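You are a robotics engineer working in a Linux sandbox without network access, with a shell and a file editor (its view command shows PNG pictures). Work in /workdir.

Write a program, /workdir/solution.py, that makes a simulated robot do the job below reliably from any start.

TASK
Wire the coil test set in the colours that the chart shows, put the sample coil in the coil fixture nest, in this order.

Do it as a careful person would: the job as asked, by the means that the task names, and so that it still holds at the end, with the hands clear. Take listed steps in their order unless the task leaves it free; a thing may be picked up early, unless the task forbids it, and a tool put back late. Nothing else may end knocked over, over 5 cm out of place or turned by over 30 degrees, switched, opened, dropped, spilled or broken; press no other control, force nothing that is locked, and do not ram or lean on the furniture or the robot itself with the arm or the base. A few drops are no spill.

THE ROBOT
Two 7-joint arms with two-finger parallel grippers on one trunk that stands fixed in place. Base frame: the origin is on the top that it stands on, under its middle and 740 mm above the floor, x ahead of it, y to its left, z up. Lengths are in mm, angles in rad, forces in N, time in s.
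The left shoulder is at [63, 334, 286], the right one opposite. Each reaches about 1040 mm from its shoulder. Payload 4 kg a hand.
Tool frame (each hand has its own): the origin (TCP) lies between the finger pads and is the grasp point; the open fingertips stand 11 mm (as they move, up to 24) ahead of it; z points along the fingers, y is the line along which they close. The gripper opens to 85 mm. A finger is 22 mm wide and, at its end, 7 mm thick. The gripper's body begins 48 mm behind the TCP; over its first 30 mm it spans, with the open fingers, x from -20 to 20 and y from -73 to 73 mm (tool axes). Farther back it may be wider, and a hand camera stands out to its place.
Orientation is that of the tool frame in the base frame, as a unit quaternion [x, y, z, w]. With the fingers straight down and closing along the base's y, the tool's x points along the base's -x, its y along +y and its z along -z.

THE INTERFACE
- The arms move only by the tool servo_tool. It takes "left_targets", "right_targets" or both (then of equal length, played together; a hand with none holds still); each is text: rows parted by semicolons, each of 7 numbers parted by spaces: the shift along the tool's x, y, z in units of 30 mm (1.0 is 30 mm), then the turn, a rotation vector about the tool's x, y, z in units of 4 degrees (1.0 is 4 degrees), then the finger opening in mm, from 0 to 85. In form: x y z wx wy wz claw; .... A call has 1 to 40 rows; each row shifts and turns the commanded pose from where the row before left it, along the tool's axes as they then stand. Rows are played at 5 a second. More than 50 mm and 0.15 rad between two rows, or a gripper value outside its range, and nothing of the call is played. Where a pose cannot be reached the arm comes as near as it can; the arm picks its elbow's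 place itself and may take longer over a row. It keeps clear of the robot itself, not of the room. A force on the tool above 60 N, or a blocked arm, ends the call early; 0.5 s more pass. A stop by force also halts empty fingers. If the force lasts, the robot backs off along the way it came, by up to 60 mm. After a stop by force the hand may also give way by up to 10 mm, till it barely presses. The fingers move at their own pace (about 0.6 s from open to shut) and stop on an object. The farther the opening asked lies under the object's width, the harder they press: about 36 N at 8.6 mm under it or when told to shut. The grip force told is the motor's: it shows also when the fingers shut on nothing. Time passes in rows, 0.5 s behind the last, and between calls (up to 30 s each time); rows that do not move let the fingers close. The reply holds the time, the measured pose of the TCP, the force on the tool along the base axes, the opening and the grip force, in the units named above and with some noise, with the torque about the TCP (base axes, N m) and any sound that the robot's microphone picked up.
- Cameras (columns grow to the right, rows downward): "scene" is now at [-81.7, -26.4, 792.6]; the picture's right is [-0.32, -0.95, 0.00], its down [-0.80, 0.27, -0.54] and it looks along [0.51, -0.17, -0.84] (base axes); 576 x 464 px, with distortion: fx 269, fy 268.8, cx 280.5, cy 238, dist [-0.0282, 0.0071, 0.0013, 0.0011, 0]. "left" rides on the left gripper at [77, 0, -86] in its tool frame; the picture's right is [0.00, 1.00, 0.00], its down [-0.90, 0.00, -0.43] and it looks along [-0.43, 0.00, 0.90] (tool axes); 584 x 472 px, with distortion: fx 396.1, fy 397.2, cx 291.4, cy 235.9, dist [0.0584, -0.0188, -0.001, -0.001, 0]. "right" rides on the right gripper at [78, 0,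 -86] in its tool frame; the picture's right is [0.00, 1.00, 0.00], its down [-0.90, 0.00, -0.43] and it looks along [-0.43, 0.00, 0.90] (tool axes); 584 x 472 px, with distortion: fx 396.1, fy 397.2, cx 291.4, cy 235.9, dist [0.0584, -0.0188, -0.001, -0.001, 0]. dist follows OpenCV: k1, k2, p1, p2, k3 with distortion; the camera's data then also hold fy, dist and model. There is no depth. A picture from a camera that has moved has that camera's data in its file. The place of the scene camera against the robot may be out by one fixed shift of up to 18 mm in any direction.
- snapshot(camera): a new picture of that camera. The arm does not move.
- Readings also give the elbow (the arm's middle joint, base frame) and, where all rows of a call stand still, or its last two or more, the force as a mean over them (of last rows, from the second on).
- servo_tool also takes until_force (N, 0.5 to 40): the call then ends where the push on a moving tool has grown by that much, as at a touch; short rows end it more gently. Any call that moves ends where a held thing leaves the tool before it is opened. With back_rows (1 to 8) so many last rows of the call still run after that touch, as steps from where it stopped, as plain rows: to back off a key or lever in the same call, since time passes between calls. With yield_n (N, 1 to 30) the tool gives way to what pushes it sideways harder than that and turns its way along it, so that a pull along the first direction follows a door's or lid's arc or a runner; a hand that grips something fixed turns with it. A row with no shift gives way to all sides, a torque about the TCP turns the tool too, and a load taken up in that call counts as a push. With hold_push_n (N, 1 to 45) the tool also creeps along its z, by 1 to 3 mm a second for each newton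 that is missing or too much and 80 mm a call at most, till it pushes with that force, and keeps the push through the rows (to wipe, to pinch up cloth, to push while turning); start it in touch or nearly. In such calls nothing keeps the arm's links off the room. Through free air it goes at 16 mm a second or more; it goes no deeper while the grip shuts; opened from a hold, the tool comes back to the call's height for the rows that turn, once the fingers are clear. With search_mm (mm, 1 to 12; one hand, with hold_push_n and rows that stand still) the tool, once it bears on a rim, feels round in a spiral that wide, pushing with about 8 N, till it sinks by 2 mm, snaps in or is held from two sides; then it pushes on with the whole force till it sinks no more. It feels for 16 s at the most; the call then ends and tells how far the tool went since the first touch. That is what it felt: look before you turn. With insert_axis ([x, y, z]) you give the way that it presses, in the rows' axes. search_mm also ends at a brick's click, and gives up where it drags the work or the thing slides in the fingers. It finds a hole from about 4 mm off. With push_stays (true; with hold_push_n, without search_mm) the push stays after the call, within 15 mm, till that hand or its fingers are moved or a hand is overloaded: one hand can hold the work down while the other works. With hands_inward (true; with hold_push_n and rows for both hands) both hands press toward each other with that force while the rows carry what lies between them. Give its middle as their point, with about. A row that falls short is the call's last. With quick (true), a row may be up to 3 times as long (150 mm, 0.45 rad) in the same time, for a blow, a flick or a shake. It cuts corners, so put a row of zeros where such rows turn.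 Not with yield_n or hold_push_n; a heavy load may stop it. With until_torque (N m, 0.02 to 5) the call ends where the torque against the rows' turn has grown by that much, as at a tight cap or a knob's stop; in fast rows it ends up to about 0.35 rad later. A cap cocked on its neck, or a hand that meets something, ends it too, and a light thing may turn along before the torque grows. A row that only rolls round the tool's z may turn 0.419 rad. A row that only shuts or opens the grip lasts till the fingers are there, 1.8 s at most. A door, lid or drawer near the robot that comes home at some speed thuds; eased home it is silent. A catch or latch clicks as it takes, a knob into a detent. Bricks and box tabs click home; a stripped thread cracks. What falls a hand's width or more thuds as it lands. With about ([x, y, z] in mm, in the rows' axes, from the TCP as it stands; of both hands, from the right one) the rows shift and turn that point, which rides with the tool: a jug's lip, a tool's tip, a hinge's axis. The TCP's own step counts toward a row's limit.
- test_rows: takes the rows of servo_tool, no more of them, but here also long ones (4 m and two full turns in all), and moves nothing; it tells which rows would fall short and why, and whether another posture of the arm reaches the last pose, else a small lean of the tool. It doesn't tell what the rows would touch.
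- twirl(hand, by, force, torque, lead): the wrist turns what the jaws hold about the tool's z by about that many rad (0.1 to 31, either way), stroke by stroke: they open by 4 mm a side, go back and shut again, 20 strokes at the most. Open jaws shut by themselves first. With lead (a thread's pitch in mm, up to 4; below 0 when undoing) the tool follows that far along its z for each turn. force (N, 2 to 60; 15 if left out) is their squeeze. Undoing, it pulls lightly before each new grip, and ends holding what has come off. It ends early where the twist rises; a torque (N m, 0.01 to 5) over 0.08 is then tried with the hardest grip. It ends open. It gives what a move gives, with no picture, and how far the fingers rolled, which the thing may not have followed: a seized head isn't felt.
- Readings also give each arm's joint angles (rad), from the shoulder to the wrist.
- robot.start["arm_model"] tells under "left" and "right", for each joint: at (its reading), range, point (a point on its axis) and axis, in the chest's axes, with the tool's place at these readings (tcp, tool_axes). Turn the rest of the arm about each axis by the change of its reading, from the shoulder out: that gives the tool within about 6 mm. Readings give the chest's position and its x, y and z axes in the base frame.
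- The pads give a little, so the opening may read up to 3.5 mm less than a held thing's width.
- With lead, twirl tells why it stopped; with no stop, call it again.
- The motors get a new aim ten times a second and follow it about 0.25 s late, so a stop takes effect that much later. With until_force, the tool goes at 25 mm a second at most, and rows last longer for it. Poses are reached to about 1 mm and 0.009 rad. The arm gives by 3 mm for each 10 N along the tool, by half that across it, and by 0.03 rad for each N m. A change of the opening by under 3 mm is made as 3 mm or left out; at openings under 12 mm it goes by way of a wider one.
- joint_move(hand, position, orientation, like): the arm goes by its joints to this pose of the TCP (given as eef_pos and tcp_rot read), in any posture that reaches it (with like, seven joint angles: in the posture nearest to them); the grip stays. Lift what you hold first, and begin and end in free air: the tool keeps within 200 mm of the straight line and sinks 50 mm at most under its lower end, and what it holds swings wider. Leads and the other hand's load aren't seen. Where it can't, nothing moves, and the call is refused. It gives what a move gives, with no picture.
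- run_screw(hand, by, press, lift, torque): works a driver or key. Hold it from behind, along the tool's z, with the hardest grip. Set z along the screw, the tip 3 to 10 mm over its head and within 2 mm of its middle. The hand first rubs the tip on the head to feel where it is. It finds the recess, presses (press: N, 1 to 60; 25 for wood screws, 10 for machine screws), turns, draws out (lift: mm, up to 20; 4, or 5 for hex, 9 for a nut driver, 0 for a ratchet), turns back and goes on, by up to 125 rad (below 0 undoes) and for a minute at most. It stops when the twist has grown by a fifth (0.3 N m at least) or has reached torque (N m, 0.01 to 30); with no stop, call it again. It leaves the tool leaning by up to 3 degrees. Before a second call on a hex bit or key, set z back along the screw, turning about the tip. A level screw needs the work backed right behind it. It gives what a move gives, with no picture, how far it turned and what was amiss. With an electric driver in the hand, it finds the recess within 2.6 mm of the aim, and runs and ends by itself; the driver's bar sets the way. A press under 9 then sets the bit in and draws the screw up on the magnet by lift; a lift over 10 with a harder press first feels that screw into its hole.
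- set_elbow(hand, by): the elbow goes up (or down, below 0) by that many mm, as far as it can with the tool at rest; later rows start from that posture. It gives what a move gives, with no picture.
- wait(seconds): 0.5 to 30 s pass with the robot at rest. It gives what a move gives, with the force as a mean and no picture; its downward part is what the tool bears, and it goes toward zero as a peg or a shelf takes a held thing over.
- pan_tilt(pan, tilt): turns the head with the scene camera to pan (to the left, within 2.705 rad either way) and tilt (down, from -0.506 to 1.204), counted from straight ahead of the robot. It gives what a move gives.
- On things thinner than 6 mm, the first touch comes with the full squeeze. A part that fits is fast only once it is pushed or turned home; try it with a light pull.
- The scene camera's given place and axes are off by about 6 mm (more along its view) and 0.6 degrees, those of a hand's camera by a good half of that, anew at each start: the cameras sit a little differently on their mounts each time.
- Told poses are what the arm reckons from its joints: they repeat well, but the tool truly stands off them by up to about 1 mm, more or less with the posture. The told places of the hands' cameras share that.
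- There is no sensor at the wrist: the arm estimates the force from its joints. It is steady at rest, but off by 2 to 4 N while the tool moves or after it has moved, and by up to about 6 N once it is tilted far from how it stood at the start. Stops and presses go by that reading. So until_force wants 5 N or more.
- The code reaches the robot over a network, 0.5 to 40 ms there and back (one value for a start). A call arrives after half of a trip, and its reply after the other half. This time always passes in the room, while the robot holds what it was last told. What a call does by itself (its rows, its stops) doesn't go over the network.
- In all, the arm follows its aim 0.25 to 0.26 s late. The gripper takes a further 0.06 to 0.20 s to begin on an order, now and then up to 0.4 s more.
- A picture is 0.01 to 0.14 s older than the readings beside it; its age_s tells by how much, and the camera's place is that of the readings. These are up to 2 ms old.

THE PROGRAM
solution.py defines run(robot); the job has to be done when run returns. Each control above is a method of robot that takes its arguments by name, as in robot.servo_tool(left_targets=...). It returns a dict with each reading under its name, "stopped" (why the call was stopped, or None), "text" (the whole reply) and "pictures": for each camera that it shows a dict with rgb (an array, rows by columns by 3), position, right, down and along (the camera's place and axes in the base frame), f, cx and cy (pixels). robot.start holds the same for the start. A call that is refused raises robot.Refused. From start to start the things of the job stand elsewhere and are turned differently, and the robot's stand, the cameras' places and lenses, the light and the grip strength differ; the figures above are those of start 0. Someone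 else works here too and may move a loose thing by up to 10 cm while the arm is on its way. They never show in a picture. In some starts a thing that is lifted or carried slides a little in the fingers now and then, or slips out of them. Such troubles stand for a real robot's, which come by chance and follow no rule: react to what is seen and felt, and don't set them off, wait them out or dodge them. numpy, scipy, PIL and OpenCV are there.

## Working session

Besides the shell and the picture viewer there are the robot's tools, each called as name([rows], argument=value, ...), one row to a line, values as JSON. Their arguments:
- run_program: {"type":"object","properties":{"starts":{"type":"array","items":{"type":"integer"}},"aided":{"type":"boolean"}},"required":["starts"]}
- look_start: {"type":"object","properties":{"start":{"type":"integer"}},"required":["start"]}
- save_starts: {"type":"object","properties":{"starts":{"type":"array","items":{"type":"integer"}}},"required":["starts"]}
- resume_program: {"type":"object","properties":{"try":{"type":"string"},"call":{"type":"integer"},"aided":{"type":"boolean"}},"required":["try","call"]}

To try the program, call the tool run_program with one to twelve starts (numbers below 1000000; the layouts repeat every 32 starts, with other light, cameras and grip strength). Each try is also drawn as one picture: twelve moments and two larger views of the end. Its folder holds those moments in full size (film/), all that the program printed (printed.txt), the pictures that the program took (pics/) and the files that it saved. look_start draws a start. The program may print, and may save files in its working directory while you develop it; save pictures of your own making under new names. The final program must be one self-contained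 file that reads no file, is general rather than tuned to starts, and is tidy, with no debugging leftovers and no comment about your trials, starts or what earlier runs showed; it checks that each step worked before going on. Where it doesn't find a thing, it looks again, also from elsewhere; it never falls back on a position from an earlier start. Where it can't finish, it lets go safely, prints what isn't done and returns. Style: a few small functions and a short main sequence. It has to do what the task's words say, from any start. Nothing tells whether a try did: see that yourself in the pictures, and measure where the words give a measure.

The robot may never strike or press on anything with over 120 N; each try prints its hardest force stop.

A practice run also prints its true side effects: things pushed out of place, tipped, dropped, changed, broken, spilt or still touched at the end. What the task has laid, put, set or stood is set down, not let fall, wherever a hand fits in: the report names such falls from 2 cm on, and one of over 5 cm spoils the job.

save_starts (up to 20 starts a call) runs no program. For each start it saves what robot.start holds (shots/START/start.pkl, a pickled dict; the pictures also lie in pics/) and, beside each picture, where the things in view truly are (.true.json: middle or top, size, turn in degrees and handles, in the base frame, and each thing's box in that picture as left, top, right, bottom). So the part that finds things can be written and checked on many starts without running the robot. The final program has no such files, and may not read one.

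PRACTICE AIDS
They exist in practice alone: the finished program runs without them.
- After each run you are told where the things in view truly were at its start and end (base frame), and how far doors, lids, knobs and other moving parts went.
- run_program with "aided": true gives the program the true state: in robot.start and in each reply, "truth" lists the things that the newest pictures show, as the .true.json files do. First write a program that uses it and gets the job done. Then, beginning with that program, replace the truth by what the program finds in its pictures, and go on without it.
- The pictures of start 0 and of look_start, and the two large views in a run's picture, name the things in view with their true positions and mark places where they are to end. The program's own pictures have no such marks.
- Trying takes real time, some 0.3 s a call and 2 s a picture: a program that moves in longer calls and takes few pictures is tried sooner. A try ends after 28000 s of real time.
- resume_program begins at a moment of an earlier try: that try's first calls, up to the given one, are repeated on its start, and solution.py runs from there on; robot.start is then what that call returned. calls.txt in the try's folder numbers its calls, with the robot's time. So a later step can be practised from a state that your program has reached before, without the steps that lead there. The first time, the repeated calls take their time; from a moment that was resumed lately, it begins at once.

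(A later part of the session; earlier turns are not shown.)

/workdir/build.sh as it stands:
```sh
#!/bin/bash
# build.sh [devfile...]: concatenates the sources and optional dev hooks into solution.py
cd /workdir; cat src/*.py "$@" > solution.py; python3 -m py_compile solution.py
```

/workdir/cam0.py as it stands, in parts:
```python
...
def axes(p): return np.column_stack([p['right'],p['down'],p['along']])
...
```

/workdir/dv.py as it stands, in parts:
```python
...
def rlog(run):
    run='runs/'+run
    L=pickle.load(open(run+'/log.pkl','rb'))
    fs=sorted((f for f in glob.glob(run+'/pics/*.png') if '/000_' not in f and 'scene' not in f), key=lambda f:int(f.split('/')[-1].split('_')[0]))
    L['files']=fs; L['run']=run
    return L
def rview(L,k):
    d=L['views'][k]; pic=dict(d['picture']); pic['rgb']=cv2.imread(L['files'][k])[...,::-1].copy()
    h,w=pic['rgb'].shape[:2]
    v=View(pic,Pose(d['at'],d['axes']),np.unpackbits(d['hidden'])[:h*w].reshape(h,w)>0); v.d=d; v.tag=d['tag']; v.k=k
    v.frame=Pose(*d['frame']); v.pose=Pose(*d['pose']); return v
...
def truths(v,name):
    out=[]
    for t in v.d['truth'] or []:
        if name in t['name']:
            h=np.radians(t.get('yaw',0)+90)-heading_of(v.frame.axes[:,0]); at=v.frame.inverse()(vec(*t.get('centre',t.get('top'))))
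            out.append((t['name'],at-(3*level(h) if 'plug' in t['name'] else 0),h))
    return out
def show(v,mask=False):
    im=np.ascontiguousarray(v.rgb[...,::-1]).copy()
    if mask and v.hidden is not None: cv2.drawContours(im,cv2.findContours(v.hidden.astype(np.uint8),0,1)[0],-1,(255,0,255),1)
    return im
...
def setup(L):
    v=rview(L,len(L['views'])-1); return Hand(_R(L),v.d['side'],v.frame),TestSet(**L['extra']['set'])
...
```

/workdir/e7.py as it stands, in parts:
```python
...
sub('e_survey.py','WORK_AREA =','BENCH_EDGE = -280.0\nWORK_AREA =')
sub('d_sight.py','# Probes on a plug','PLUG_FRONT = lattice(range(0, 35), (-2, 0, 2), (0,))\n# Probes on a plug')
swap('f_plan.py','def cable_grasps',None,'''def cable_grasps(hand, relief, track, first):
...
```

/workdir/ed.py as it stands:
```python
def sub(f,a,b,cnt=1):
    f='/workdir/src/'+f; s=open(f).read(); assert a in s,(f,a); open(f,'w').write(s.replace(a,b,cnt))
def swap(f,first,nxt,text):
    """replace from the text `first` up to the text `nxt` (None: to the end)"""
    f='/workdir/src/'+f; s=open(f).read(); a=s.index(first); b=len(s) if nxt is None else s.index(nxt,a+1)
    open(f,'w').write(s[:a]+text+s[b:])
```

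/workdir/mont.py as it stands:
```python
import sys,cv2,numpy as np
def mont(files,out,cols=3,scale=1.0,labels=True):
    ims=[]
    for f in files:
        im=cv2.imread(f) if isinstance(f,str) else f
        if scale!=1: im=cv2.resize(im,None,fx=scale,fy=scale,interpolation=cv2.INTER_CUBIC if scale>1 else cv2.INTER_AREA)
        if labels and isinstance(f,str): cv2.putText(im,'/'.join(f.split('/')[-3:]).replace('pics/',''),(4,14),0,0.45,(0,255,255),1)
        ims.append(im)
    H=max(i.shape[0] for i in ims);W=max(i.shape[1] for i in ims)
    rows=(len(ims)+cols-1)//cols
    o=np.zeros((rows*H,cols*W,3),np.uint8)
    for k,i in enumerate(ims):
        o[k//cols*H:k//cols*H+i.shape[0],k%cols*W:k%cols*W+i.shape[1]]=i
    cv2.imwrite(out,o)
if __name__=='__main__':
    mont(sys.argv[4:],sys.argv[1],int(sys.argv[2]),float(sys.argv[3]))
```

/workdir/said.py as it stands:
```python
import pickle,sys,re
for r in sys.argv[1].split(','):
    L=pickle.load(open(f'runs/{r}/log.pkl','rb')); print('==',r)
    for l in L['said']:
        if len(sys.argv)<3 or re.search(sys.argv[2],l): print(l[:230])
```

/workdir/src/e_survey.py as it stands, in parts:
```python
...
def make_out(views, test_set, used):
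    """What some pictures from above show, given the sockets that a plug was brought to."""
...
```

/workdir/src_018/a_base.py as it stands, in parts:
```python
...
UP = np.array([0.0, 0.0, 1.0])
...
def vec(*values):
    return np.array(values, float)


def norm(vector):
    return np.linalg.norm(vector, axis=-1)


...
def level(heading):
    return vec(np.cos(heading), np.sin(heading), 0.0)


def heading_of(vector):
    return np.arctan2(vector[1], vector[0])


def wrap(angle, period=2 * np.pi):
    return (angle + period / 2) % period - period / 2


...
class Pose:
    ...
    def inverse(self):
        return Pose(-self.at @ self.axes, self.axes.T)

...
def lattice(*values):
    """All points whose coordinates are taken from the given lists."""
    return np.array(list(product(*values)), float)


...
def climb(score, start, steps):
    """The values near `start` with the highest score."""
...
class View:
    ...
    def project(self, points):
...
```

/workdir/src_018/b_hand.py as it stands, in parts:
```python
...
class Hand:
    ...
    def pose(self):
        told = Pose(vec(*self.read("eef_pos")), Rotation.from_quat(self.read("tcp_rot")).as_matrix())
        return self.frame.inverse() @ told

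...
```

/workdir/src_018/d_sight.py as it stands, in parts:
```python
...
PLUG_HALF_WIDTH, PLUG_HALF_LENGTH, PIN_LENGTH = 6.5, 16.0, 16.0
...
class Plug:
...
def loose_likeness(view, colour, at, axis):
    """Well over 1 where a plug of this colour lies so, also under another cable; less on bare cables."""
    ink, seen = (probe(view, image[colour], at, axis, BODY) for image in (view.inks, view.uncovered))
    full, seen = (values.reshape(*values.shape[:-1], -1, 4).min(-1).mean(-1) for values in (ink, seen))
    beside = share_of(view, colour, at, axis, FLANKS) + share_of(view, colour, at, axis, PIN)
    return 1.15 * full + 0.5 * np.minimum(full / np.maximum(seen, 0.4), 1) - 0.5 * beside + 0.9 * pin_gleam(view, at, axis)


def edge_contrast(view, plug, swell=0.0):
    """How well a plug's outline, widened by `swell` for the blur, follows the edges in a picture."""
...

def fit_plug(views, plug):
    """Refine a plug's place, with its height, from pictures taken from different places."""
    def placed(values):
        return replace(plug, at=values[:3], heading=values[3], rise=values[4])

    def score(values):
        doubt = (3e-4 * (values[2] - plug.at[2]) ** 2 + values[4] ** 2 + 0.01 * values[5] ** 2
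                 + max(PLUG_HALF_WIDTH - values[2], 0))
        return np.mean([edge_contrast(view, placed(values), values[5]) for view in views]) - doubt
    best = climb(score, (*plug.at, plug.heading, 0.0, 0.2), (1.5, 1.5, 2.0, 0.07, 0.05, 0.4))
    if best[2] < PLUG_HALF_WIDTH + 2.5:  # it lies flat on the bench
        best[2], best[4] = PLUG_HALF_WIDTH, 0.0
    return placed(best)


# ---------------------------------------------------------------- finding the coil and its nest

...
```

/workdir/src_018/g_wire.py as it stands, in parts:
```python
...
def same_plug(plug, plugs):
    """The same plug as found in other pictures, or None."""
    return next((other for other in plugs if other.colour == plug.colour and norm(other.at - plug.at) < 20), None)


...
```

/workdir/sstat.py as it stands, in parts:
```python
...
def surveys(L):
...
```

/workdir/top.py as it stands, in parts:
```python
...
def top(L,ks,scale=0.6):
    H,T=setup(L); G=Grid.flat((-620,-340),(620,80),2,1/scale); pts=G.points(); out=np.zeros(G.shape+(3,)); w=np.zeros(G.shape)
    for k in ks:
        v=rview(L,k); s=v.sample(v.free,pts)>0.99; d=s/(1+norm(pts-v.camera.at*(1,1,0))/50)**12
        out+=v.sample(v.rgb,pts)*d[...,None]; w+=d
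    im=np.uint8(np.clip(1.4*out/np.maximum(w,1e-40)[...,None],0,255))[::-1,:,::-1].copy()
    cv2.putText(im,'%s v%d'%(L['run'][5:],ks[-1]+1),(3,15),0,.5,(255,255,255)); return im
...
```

View /workdir/v/a.png

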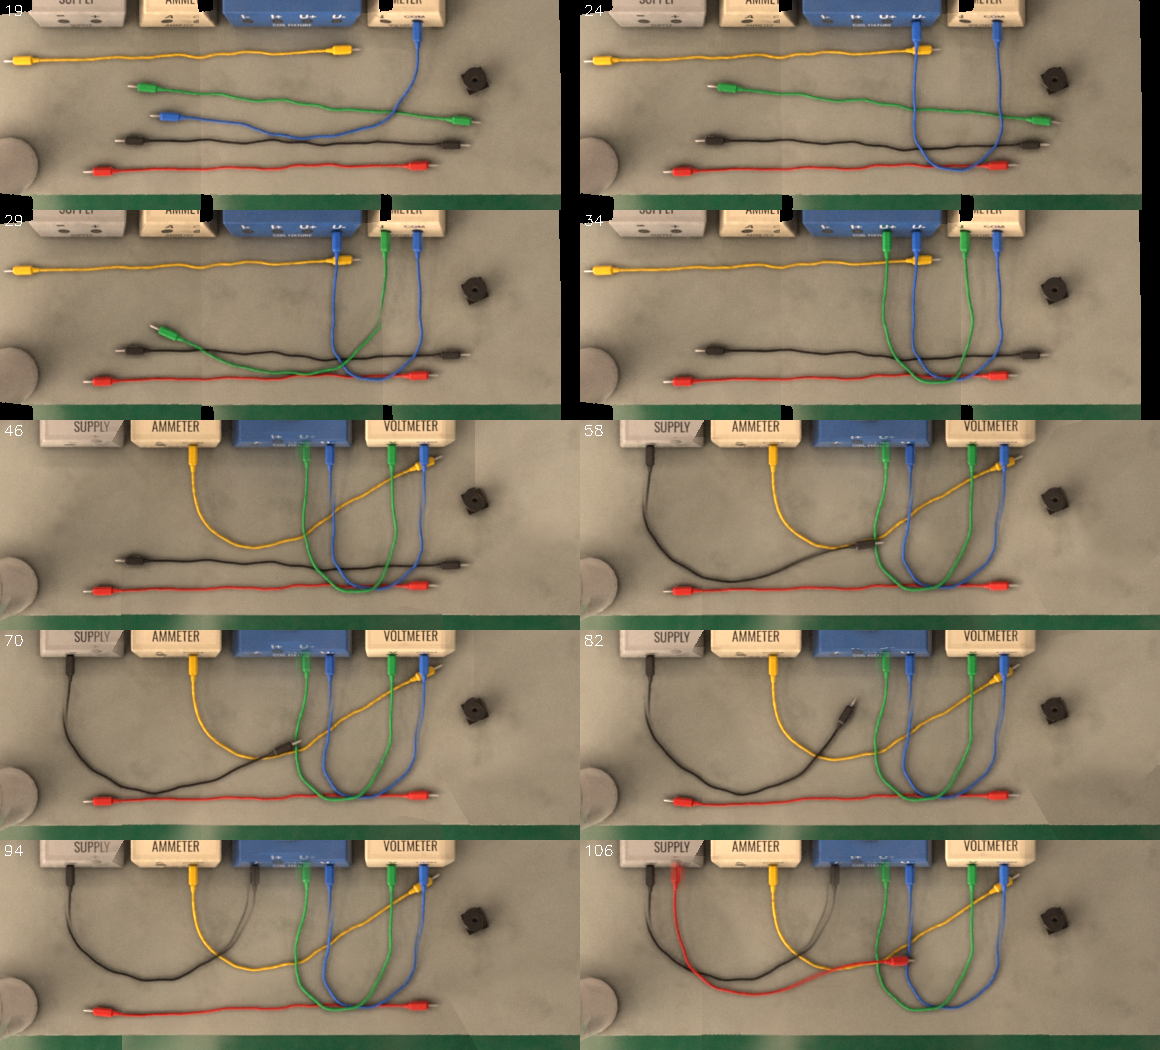

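```bash
cd /workdir && cat > tp.py <<'E'
from top import *
ims=[]
for spec in sys.argv[1:]:
    run,es=spec.split(':'); L=rlog(run)
    for a,b,_,_ in surveys(L):
        if es=='*' or str(b) in es.split(','):
            ims.append(top(L,range(a,b),0.5)[20:195,70:545].copy()); cv2.putText(ims[-1],'%s v%d'%(run[9:],b),(3,172),0,.5,(255,255,255))
while len(ims)%3: ims.append(ims[0]*0)
cv2.imwrite('v/a.png',np.vstack([np.hstack(ims[i:i+3]) for i in range(0,len(ims),3)]))
E
python3 tp.py 021_start94:26,31,36,45,50,60,67,79,89 021_start68:32,39,51,63,82,94
```

```text
(no output)
```

View /workdir/v/a.png

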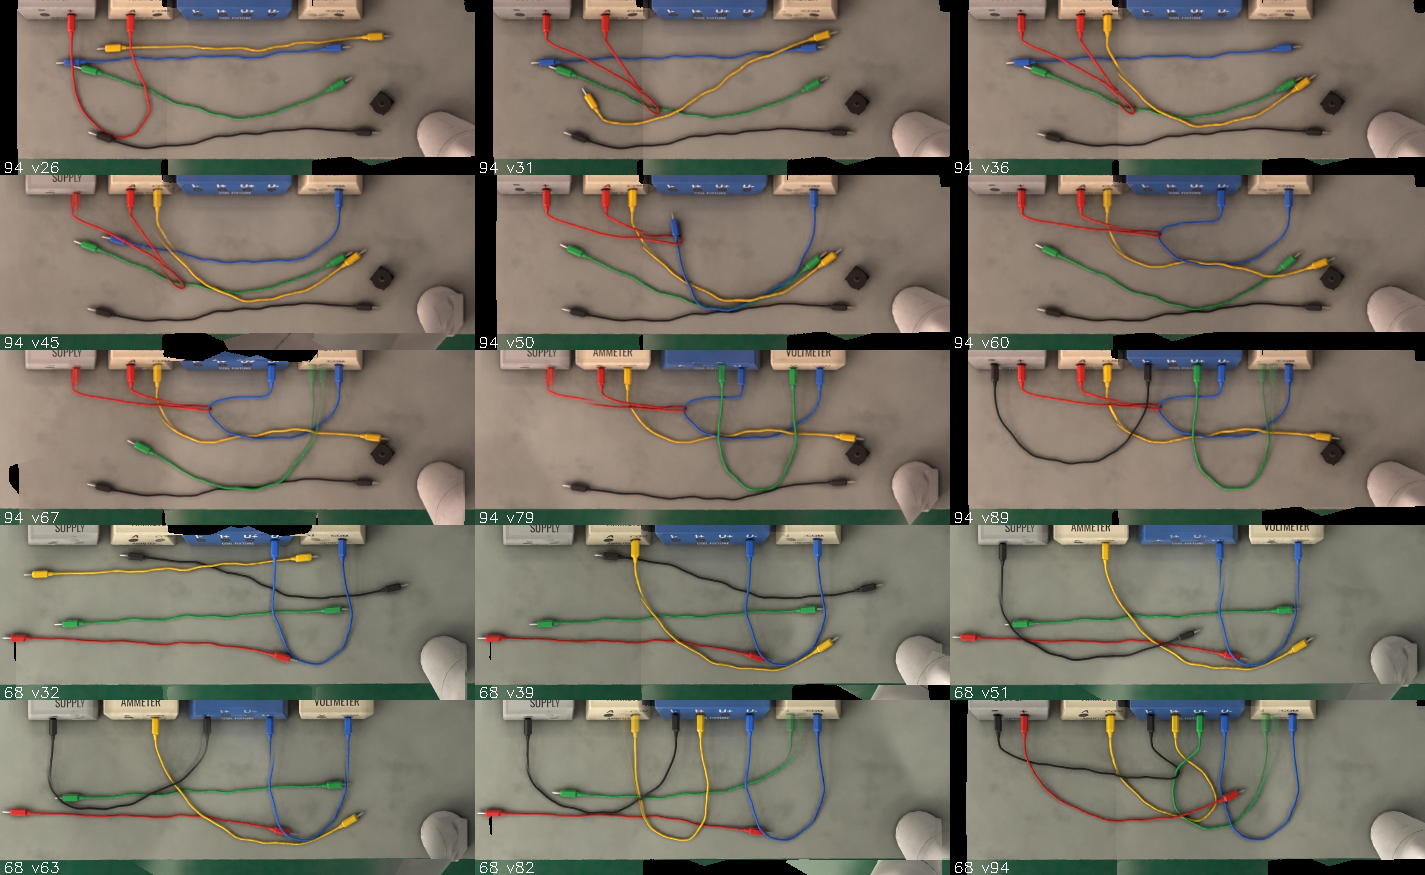

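```bash
cd /workdir && python3 said.py 021_start59 "" | grep -E "^v(6[0-9]|7[0-4]|10[6-9]) " | grep -v costs | cut -c1-230; python3 said.py 021_start68 "leg" | sed 's/.*F\[/[/; s/\].*/]/' | tr '\n' ' '; python3 - <<'E'
from dv import *
L=rlog('021_start59'); ims=[]
for k,c in ((58,'black'),(70,'black'),(106,'red')):
    v=rview(L,k); t=[x for x in truths(v,c+' plug') if x[1][2]<25]; print(t)
    p=v.project(t[0][1]).astype(int); im=cv2.copyMakeBorder(show(v),90,90,90,90,0)[p[1]:p[1]+180,p[0]:p[0]+180]; ims.append(cv2.resize(im,None,fx=2,fy=2))
v=rview(L,72); print(v.tag); ims.append(cv2.resize(show(v),(440,360)))
cv2.imwrite('v/a.png',np.hstack(ims))
E
```

```text
v60 grasp black[ -19.7 -163.6    6.5] h181 r0 s1.38 cost 1.0 z27.2 open34 zaxis[-16  -6 -98] held[ 0.3  0.  21. ] [t748 #294 w85.0 F[-1, 2, 0]  ]
v60 no grip [ 0.4 -0.  -0.3] [t764 #301 w17.9 F[-2, 2, 3]  ]
v70 survey loose red(-317,-238) red(210,-229) bla(-16,-150) | in 036789 | coil [306. -92.   0.] [t814 #325 w85.0 F[-1, 3, 0]  ]
v70 job 4 black[ -16.  -150.5    6.5] h24 r0 s1.68 0.44 False
v72 grasp black[ -15.5 -151.9    6.5] h24 r0 s1.77 cost 0.3 z29.5 open26 zaxis[   0    0 -100] held[ 4.  0. 23.] [t823 #329 w85.0 F[0, 2, 0]  ]
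v72 draw clear 4
v72 carried True [t851 #338 w12.9 F[0, -1, 2]  ]
v72 search [  1.1 -13.8   7. ] [1.1, 0.2, 6.3] [t869 #339 w12.9 F[-4, -7, 1]  ]
v72 search [  8.5 -13.9   0.2] [6.2, 0.0, -1.4] [t888 #341 w12.9 F[2, -7, 5]  ]
v72 laid down [-69.3 -95.2  16.4] [t894 #344 w12.9 F[0, 3, 2] stopped in row 1 (right hand): the force on the tool changed by as muc ]
v106 survey loose red(38,-155) | in 01346789 | coil [303. -92.   0.] [t1201 #461 w85.0 F[0, 3, 2]  ]
v106 job 2 red[  38.5 -155.5    6.5] h0 r0 s1.98 0.76 False
v108 grasp red[  42.7 -153.4    6.5] h-7 r0 s1.91 cost 0.8 z29.5 open26 zaxis[   0    0 -100] held[ 4.  0. 23.] [t1210 #465 w85.0 F[1, 3, 2]  ]
v108 no grip [-0.2 -0.9 -0.5] [t1226 #472 w18.3 F[1, 2, 1]  ]
== 021_start68 [1, -1, -1] [2, -2, -3] [3, 0, -2] [0, -1, -1] [2, 0, 0] [0, -1, -1] [1, -2, -2] [2, -2, -4] [2, 0, -2] [3, 1, 0] [1, 0, 1] [2, 1, 0] [1, -3, -1] [1, -2, -1] [2, -2, 0] [4, -1, 1] [1, 0, 1] [1, -1, 0] [2, -1, -2] [3, -1, -1] [2, -1, -2] [4, -2, 0] [1, -1, 1] [1, -1, 1] [('black plug', array([  -5.9, -160.9,   11. ]), np.float64(3.3172767723722805))]
[('black plug', array([ -14.5, -151.7,   10. ]), np.float64(0.43748350658163654))]
[('red plug', array([  49.1, -155. ,   13. ]), np.float64(3.282370187332394))]
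survey
```

View /workdir/v/a.png

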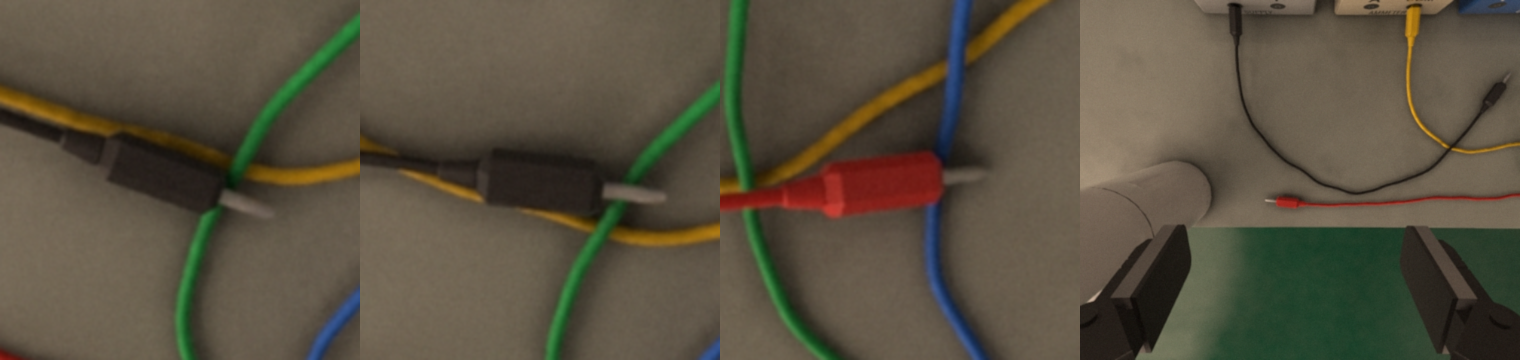

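```bash
cd /workdir && cat > fitset.py <<'E'
from sstat import *
out=[]
for run in sorted(glob.glob('runs/01[5-8]_*')+glob.glob('runs/02[1-9]_*')):
    try: L=rlog(run[5:])
    except Exception: continue
    job=None
    for l in L['said']:
        m=re.match(r'v(\d+) job \d (\w+)\[(.*?)\] h(-?\d+)',l)
        if m: job=(int(m[1]),m[2],vec(*map(float,m[3].split())),np.radians(int(m[4])))
        m=re.match(r'v(\d+) (grasp|not seen)',l)
        if m and job and int(m[1])-job[0]==2:
            d=L['views'][job[0]]; F=Pose(*d['frame']); best=None
            for t in d['truth'] or []:
                if t['name']==job[1]+' plug':
                    at=F.inverse()(vec(*t['centre']))
                    if norm(at-job[2])<25: best=(at,np.radians(t['yaw']+90)-heading_of(F.axes[:,0]),t.get('tilt'),t.get('foot_top_z'))
            if best: out.append((run[5:],job,best))
pickle.dump(out,open('fitset.pkl','wb')); print(len(out))
hi=[o for o in out if o[2][0][2]>7.5]; print(len(hi))
print(' '.join('%s/%s/%s'%(int(o[2][0][2]),o[2][2],[int(x) for x in o[2][3]]) for o in hi))
print(sorted(set((o[2][2],tuple(o[2][3])) for o in out if o[2][0][2]<=7.5)))
E
python3 fitset.py
```

```text
432
25
10/73/[-5, 24] 8/93/[-1, 16] 21/86/[10, 32] 8/90/[0, 17] 8/96/[-1, 18] 11/90/[3, 18] 9/90/[0, 17] 14/67/[-6, 33] 11/81/[-3, 25] 24/114/[5, 42] 8/90/[0, 15] 10/88/[0, 20] 8/87/[-1, 16] 9/86/[-1, 18] 8/85/[-1, 18] 9/79/[-3, 21] 19/85/[7, 30] 11/82/[-1, 23] 10/93/[1, 19] 13/67/[-6, 32] 10/87/[2, 18] 8/85/[-1, 16] 9/82/[-2, 20] 9/86/[0, 19] 9/79/[-3, 21]
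[(86, (-1.0, 16.0)), (87, (-1.0, 15.0)), (87, (-1.0, 16.0)), (88, (-1.0, 14.0)), (88, (-1.0, 15.0)), (88, (0.0, 14.0)), (89, (0.0, 13.0)), (89, (0.0, 14.0)), (89, (0.0, 15.0)), (90, (0.0, 13.0)), (90, (0.0, 14.0)), (91, (0.0, 14.0))]
```

```bash
cd /workdir && cat > fitev.py <<'E'
from sstat import *
from multiprocessing import Pool
cases=pickle.load(open('fitset.pkl','rb'))
cases=[c for k,c in enumerate(cases) if c[2][0][2]>7.5 or k%int(sys.argv[1])==0]
def one(c):
    run,job,(at,h,tilt,_)=c; L=rlog(run); H,T=setup(L); vs=[rview(L,job[0]+k) for k in (0,1)]
    plug=Plug(job[1],job[2],job[3]); near=make_out(vs,T,[]); p=same_plug(plug,near.loose)
    if p is None: return run,job[0],at[2],tilt,None
    t0=time.time(); f=fit_plug(vs,p)
    base=norm(np.cross(vs[0].camera.at-vs[1].camera.at,f.pose.axes[:,0]))/np.mean([norm(v.camera.at-f.at) for v in vs])
    rise=np.radians(90-tilt); e=(f.pose((3,0,0))-at)@f.pose.axes
    return run,job[0],at[2],tilt,(e[0],e[1],f.pose((3,0,0))[2]-at[2],np.degrees(wrap(f.heading-h,np.pi)),np.degrees(f.rise),np.degrees(f.rise-rise),base,time.time()-t0,job[1])
if __name__=='__main__':
    cv2.setNumThreads(1)
    R=Pool(4).map(one,cases)
    for run,k,z,tilt,e in R:
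        if e is None: print(run,k,z,'unseen')
        elif z>7.5 or abs(e[0])>2.5 or abs(e[2])>1.5 or abs(e[5])>5: print('%s v%d z%d t%d | along %.1f side %.1f dz %.1f dh %.0f rise %.0f drise %.0f base %.2f %s'%(run[:3]+run[9:],k,z,90-tilt,*e[:7],e[8]))
    E=np.array([e[:8] for *_,z,t,e in R if e and z<=7.5]); print('flat',len(E),np.abs(E).mean(0).round(2).tolist())
E
nproc; time python3 fitev.py 6
```

```text
2
01534 v129 z10 t17 | along 0.5 side -1.4 dz 0.1 dh -0 rise -13 drise -30 base 0.54 green
01536 v173 z8 t-3 | along 0.2 side -0.3 dz 3.1 dh -90 rise 6 drise 9 base 0.28 black
01539 v20 z7 t0 | along 1.0 side 0.9 dz 2.5 dh 1 rise 1 drise 1 base 0.51 green
01562 v55 z21 t4 | along -0.7 side 3.1 dz -14.5 dh 1 rise 0 drise -4 base 0.52 yellow
016_start47 23 8.0 unseen
01753 v117 z7 t0 | along 11.7 side 4.4 dz -0.5 dh 2 rise 0 drise 0 base 0.52 black
01754 v86 z8 t-6 | along -0.8 side 0.7 dz -1.5 dh -0 rise 0 drise 6 base 0.52 black
01754 v98 z11 t0 | along 6.6 side -7.2 dz -4.5 dh -8 rise 0 drise 0 base 0.49 black
01758 v101 z9 t0 | along -0.7 side 0.3 dz 0.5 dh 0 rise 1 drise 1 base 0.53 yellow
01766 v113 z14 t23 | along -1.5 side -0.9 dz -2.4 dh 26 rise 3 drise -20 base 0.48 green
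01766 v118 z11 t9 | along 6.5 side 2.3 dz 4.6 dh 4 rise -2 drise -11 base 0.54 green
01766 v124 z24 t-24 | along -0.4 side -4.7 dz -17.5 dh -78 rise 0 drise 24 base 0.52 green
01766 v132 z8 t0 | along -0.6 side 0.3 dz 1.1 dh 0 rise 1 drise 1 base 0.53 green
01861 v56 z10 t2 | along 0.9 side -0.2 dz 0.6 dh 3 rise 1 drise -1 base 0.50 red
01861 v73 z8 t3 | along -0.4 side 0.7 dz -1.5 dh -7 rise 0 drise -3 base 0.50 black
01879 v54 z9 t4 | along -0.3 side -0.6 dz 1.1 dh 0 rise -2 drise -6 base 0.52 red
01879 v87 z8 t5 | along -0.0 side -0.4 dz -1.5 dh -1 rise 0 drise -5 base 0.51 black
01882 v62 z9 t11 | along 0.7 side 0.9 dz -0.3 dh -0 rise -8 drise -19 base 0.52 yellow
01894 v92 z19 t5 | along 0.8 side 2.8 dz -12.5 dh 4 rise 0 drise -5 base 0.51 yellow
02159 v58 z11 t8 | along 14.0 side 2.0 dz -4.5 dh -9 rise 0 drise -8 base 0.47 black
02159 v70 z10 t-3 | along -1.0 side 0.2 dz -3.5 dh -1 rise 0 drise 3 base 0.52 black
02159 v106 z13 t23 | along -0.7 side 1.6 dz -6.5 dh -15 rise 0 drise -23 base 0.52 red
02159 v118 z10 t3 | along -0.5 side -0.3 dz 0.8 dh 0 rise -1 drise -4 base 0.53 red
02168 v51 z8 t5 | along -0.8 side -1.3 dz -1.5 dh -0 rise 0 drise -5 base 0.51 black
02168 v94 z9 t8 | along -0.9 side -0.5 dz -2.5 dh 0 rise 0 drise -8 base 0.51 red
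02194 v50 z9 t4 | along 0.3 side -0.3 dz 1.5 dh 1 rise -1 drise -5 base 0.53 blue
02194 v84 z9 t11 | along 0.3 side -0.1 dz 1.9 dh -0 rise -8 drise -19 base 0.52 black
flat 66 [0.76, 0.62, 0.53, 2.67, 0.02, 0.21, 0.52, 0.66]
real	1m7.953s
user	2m3.757s
sys	0m9.744s
```

```bash
cd /workdir && cat > t.py <<'E'
from ed import *
swap('d_sight.py','def fit_plug','# ---------------------------------------------------------------- finding the coil','''def raised_guess(views, plug):
    """A plug's likeliest place, heading and rise over all pictures, also where it rests on other cables."""
    turns = np.radians(lattice([*range(-20, 21, 5), *range(160, 201, 5)], (-24, -12, 0, 12, 24))) + (plug.heading, 0)
    axes = np.array([np.cos(rise) * level(heading) + np.sin(rise) * UP for heading, rise in turns])
    best = plug
    for z in PLUG_HALF_WIDTH + np.arange(0, 19, 3):
        places = Pose(plug.at * (1, 1, 0), plug.pose.axes)(lattice(range(-12, 13, 3), range(-6, 7, 2), (z,)))
        scores = np.mean([loose_likeness(view, plug.colour, places[:, None], axes) for view in views], axis=0)
        scores -= 0.004 * z + (np.abs(turns[:, 1]) > (z - 2) / 20)  # neither end can be under the bench
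        place, way = np.unravel_index(np.argmax(scores), scores.shape)
        if best is plug or scores.max() > best.score:
            best = Plug(plug.colour, places[place], *turns[way], scores.max())
    return best


def fit_plug(views, plug):
    """Refine a plug's place, with its height and rise, from pictures taken from different places."""
    def placed(values):
        return replace(plug, at=values[:3], heading=values[3], rise=values[4])

    def score(values):
        doubt = (2e-3 * abs(values[2] - PLUG_HALF_WIDTH) + 0.3 * values[4] ** 2 + 0.01 * values[5] ** 2
                 + max(PLUG_HALF_WIDTH - values[2], 0))
        return np.mean([edge_contrast(view, placed(values), values[5]) for view in views]) - doubt
    best = max((climb(score, (*guess.at, guess.heading, guess.rise, 0.2), (1.5, 1.5, 2.0, 0.07, 0.1, 0.4))
                for guess in (plug, raised_guess(views, plug))), key=score)
    if best[2] < PLUG_HALF_WIDTH + 2.5 and abs(best[4]) < 0.1:  # it lies flat on the bench
        best[2], best[4] = PLUG_HALF_WIDTH, 0.0
    return placed(best)


''')
E
python3 t.py && ./build.sh dev/log.py dev/run.py && sed -i 's/rise=np.radians(90-tilt)/rise=np.radians(tilt-90)/; s/k,z,90-tilt/k,z,tilt-90/; s/Pool(4)/Pool(2)/' fitev.py && time python3 fitev.py 4
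```

```text
01534 v102 z7 t0 | along -1.2 side -0.8 dz 2.2 dh -1 rise 6 drise 6 base 0.52 black
01534 v129 z10 t-17 | along 0.6 side -1.4 dz -0.1 dh -0 rise -15 drise 2 base 0.54 green
01536 v173 z8 t3 | along -0.1 side -0.5 dz 3.0 dh -89 rise 8 drise 5 base 0.28 black
01538 v53 z7 t0 | along 1.4 side 1.3 dz 2.5 dh 20 rise 2 drise 2 base 0.51 green
01538 v84 z7 t0 | along -1.1 side -0.8 dz 0.0 dh -2 rise 10 drise 10 base 0.50 black
01539 v20 z7 t0 | along 1.0 side 0.9 dz 2.5 dh 1 rise 1 drise 1 base 0.51 green
01539 v73 z7 t-2 | along -0.8 side -1.9 dz 2.6 dh -2 rise -2 drise 0 base 0.49 red
01562 v55 z21 t-4 | along -1.4 side -0.7 dz -0.3 dh 6 rise -4 drise -0 base 0.55 yellow
01562 v82 z7 t0 | along -2.9 side -0.6 dz -0.5 dh -5 rise 0 drise 0 base 0.51 black
016_start47 23 8.0 unseen
01752 v86 z7 t0 | along 3.8 side -0.4 dz -0.5 dh 58 rise 0 drise 0 base 0.51 red
01753 v143 z7 t-1 | along -0.4 side -0.8 dz 2.3 dh -1 rise -0 drise 1 base 0.52 red
01754 v86 z8 t6 | along -0.7 side 0.8 dz 1.4 dh 0 rise 7 drise 1 base 0.53 black
01754 v98 z11 t0 | along 6.8 side -7.2 dz -4.5 dh -8 rise 0 drise 0 base 0.49 black
01756 v68 z7 t0 | along -0.4 side -0.4 dz 2.1 dh -1 rise 2 drise 2 base 0.51 red
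01758 v101 z9 t0 | along -0.7 side 0.3 dz 0.5 dh 0 rise 1 drise 1 base 0.53 yellow
01766 v113 z14 t-23 | along -0.3 side -0.2 dz 0.5 dh 18 rise -22 drise 1 base 0.52 green
01766 v118 z11 t-9 | along -0.3 side -0.9 dz 0.5 dh 10 rise -10 drise -1 base 0.54 green
01766 v124 z24 t24 | along -1.3 side -0.0 dz -0.1 dh -71 rise 24 drise -0 base 0.57 green
01766 v132 z8 t0 | along -0.6 side 0.3 dz 1.1 dh 0 rise 1 drise 1 base 0.53 green
01861 v56 z10 t-2 | along 0.9 side -0.2 dz 0.6 dh 3 rise 1 drise 3 base 0.50 red
01861 v73 z8 t-3 | along -0.4 side 0.7 dz -1.5 dh -7 rise 0 drise 3 base 0.50 black
01879 v54 z9 t-4 | along -0.3 side -0.6 dz 1.1 dh 1 rise -2 drise 2 base 0.52 red
01879 v87 z8 t-5 | along 0.3 side -0.6 dz -1.5 dh -0 rise 0 drise 5 base 0.51 black
01882 v62 z9 t-11 | along 0.8 side 0.9 dz -0.6 dh -1 rise -10 drise 1 base 0.52 yellow
01894 v92 z19 t-5 | along 0.6 side 0.0 dz -0.6 dh 8 rise -5 drise -0 base 0.54 yellow
01894 v138 z7 t0 | along -0.0 side -0.6 dz 3.0 dh 0 rise -3 drise -3 base 0.51 black
02159 v58 z11 t-8 | along 0.8 side 0.2 dz 0.2 dh -3 rise -7 drise 1 base 0.51 black
02159 v70 z10 t3 | along -1.1 side 0.2 dz -3.5 dh -1 rise 0 drise -3 base 0.52 black
02159 v106 z13 t-23 | along 0.5 side 0.3 dz -0.1 dh -7 rise -21 drise 2 base 0.54 red
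02159 v118 z10 t-3 | along -0.5 side -0.3 dz 0.8 dh 0 rise -2 drise 1 base 0.53 red
02168 v51 z8 t-5 | along -0.7 side -1.3 dz -1.5 dh -0 rise 0 drise 5 base 0.51 black
02168 v94 z9 t-8 | along -0.7 side -0.5 dz -1.7 dh 0 rise -7 drise 1 base 0.51 red
02194 v50 z9 t-4 | along 0.3 side -0.2 dz 1.5 dh 1 rise -2 drise 2 base 0.53 blue
02194 v84 z9 t-11 | along 0.3 side -0.1 dz 1.6 dh -0 rise -10 drise 1 base 0.52 black
flat 101 [0.68, 0.6, 0.63, 2.28, 0.25, 0.43, 0.5, 1.61]
real	2m51.651s
user	5m9.120s
sys	0m25.632s
```

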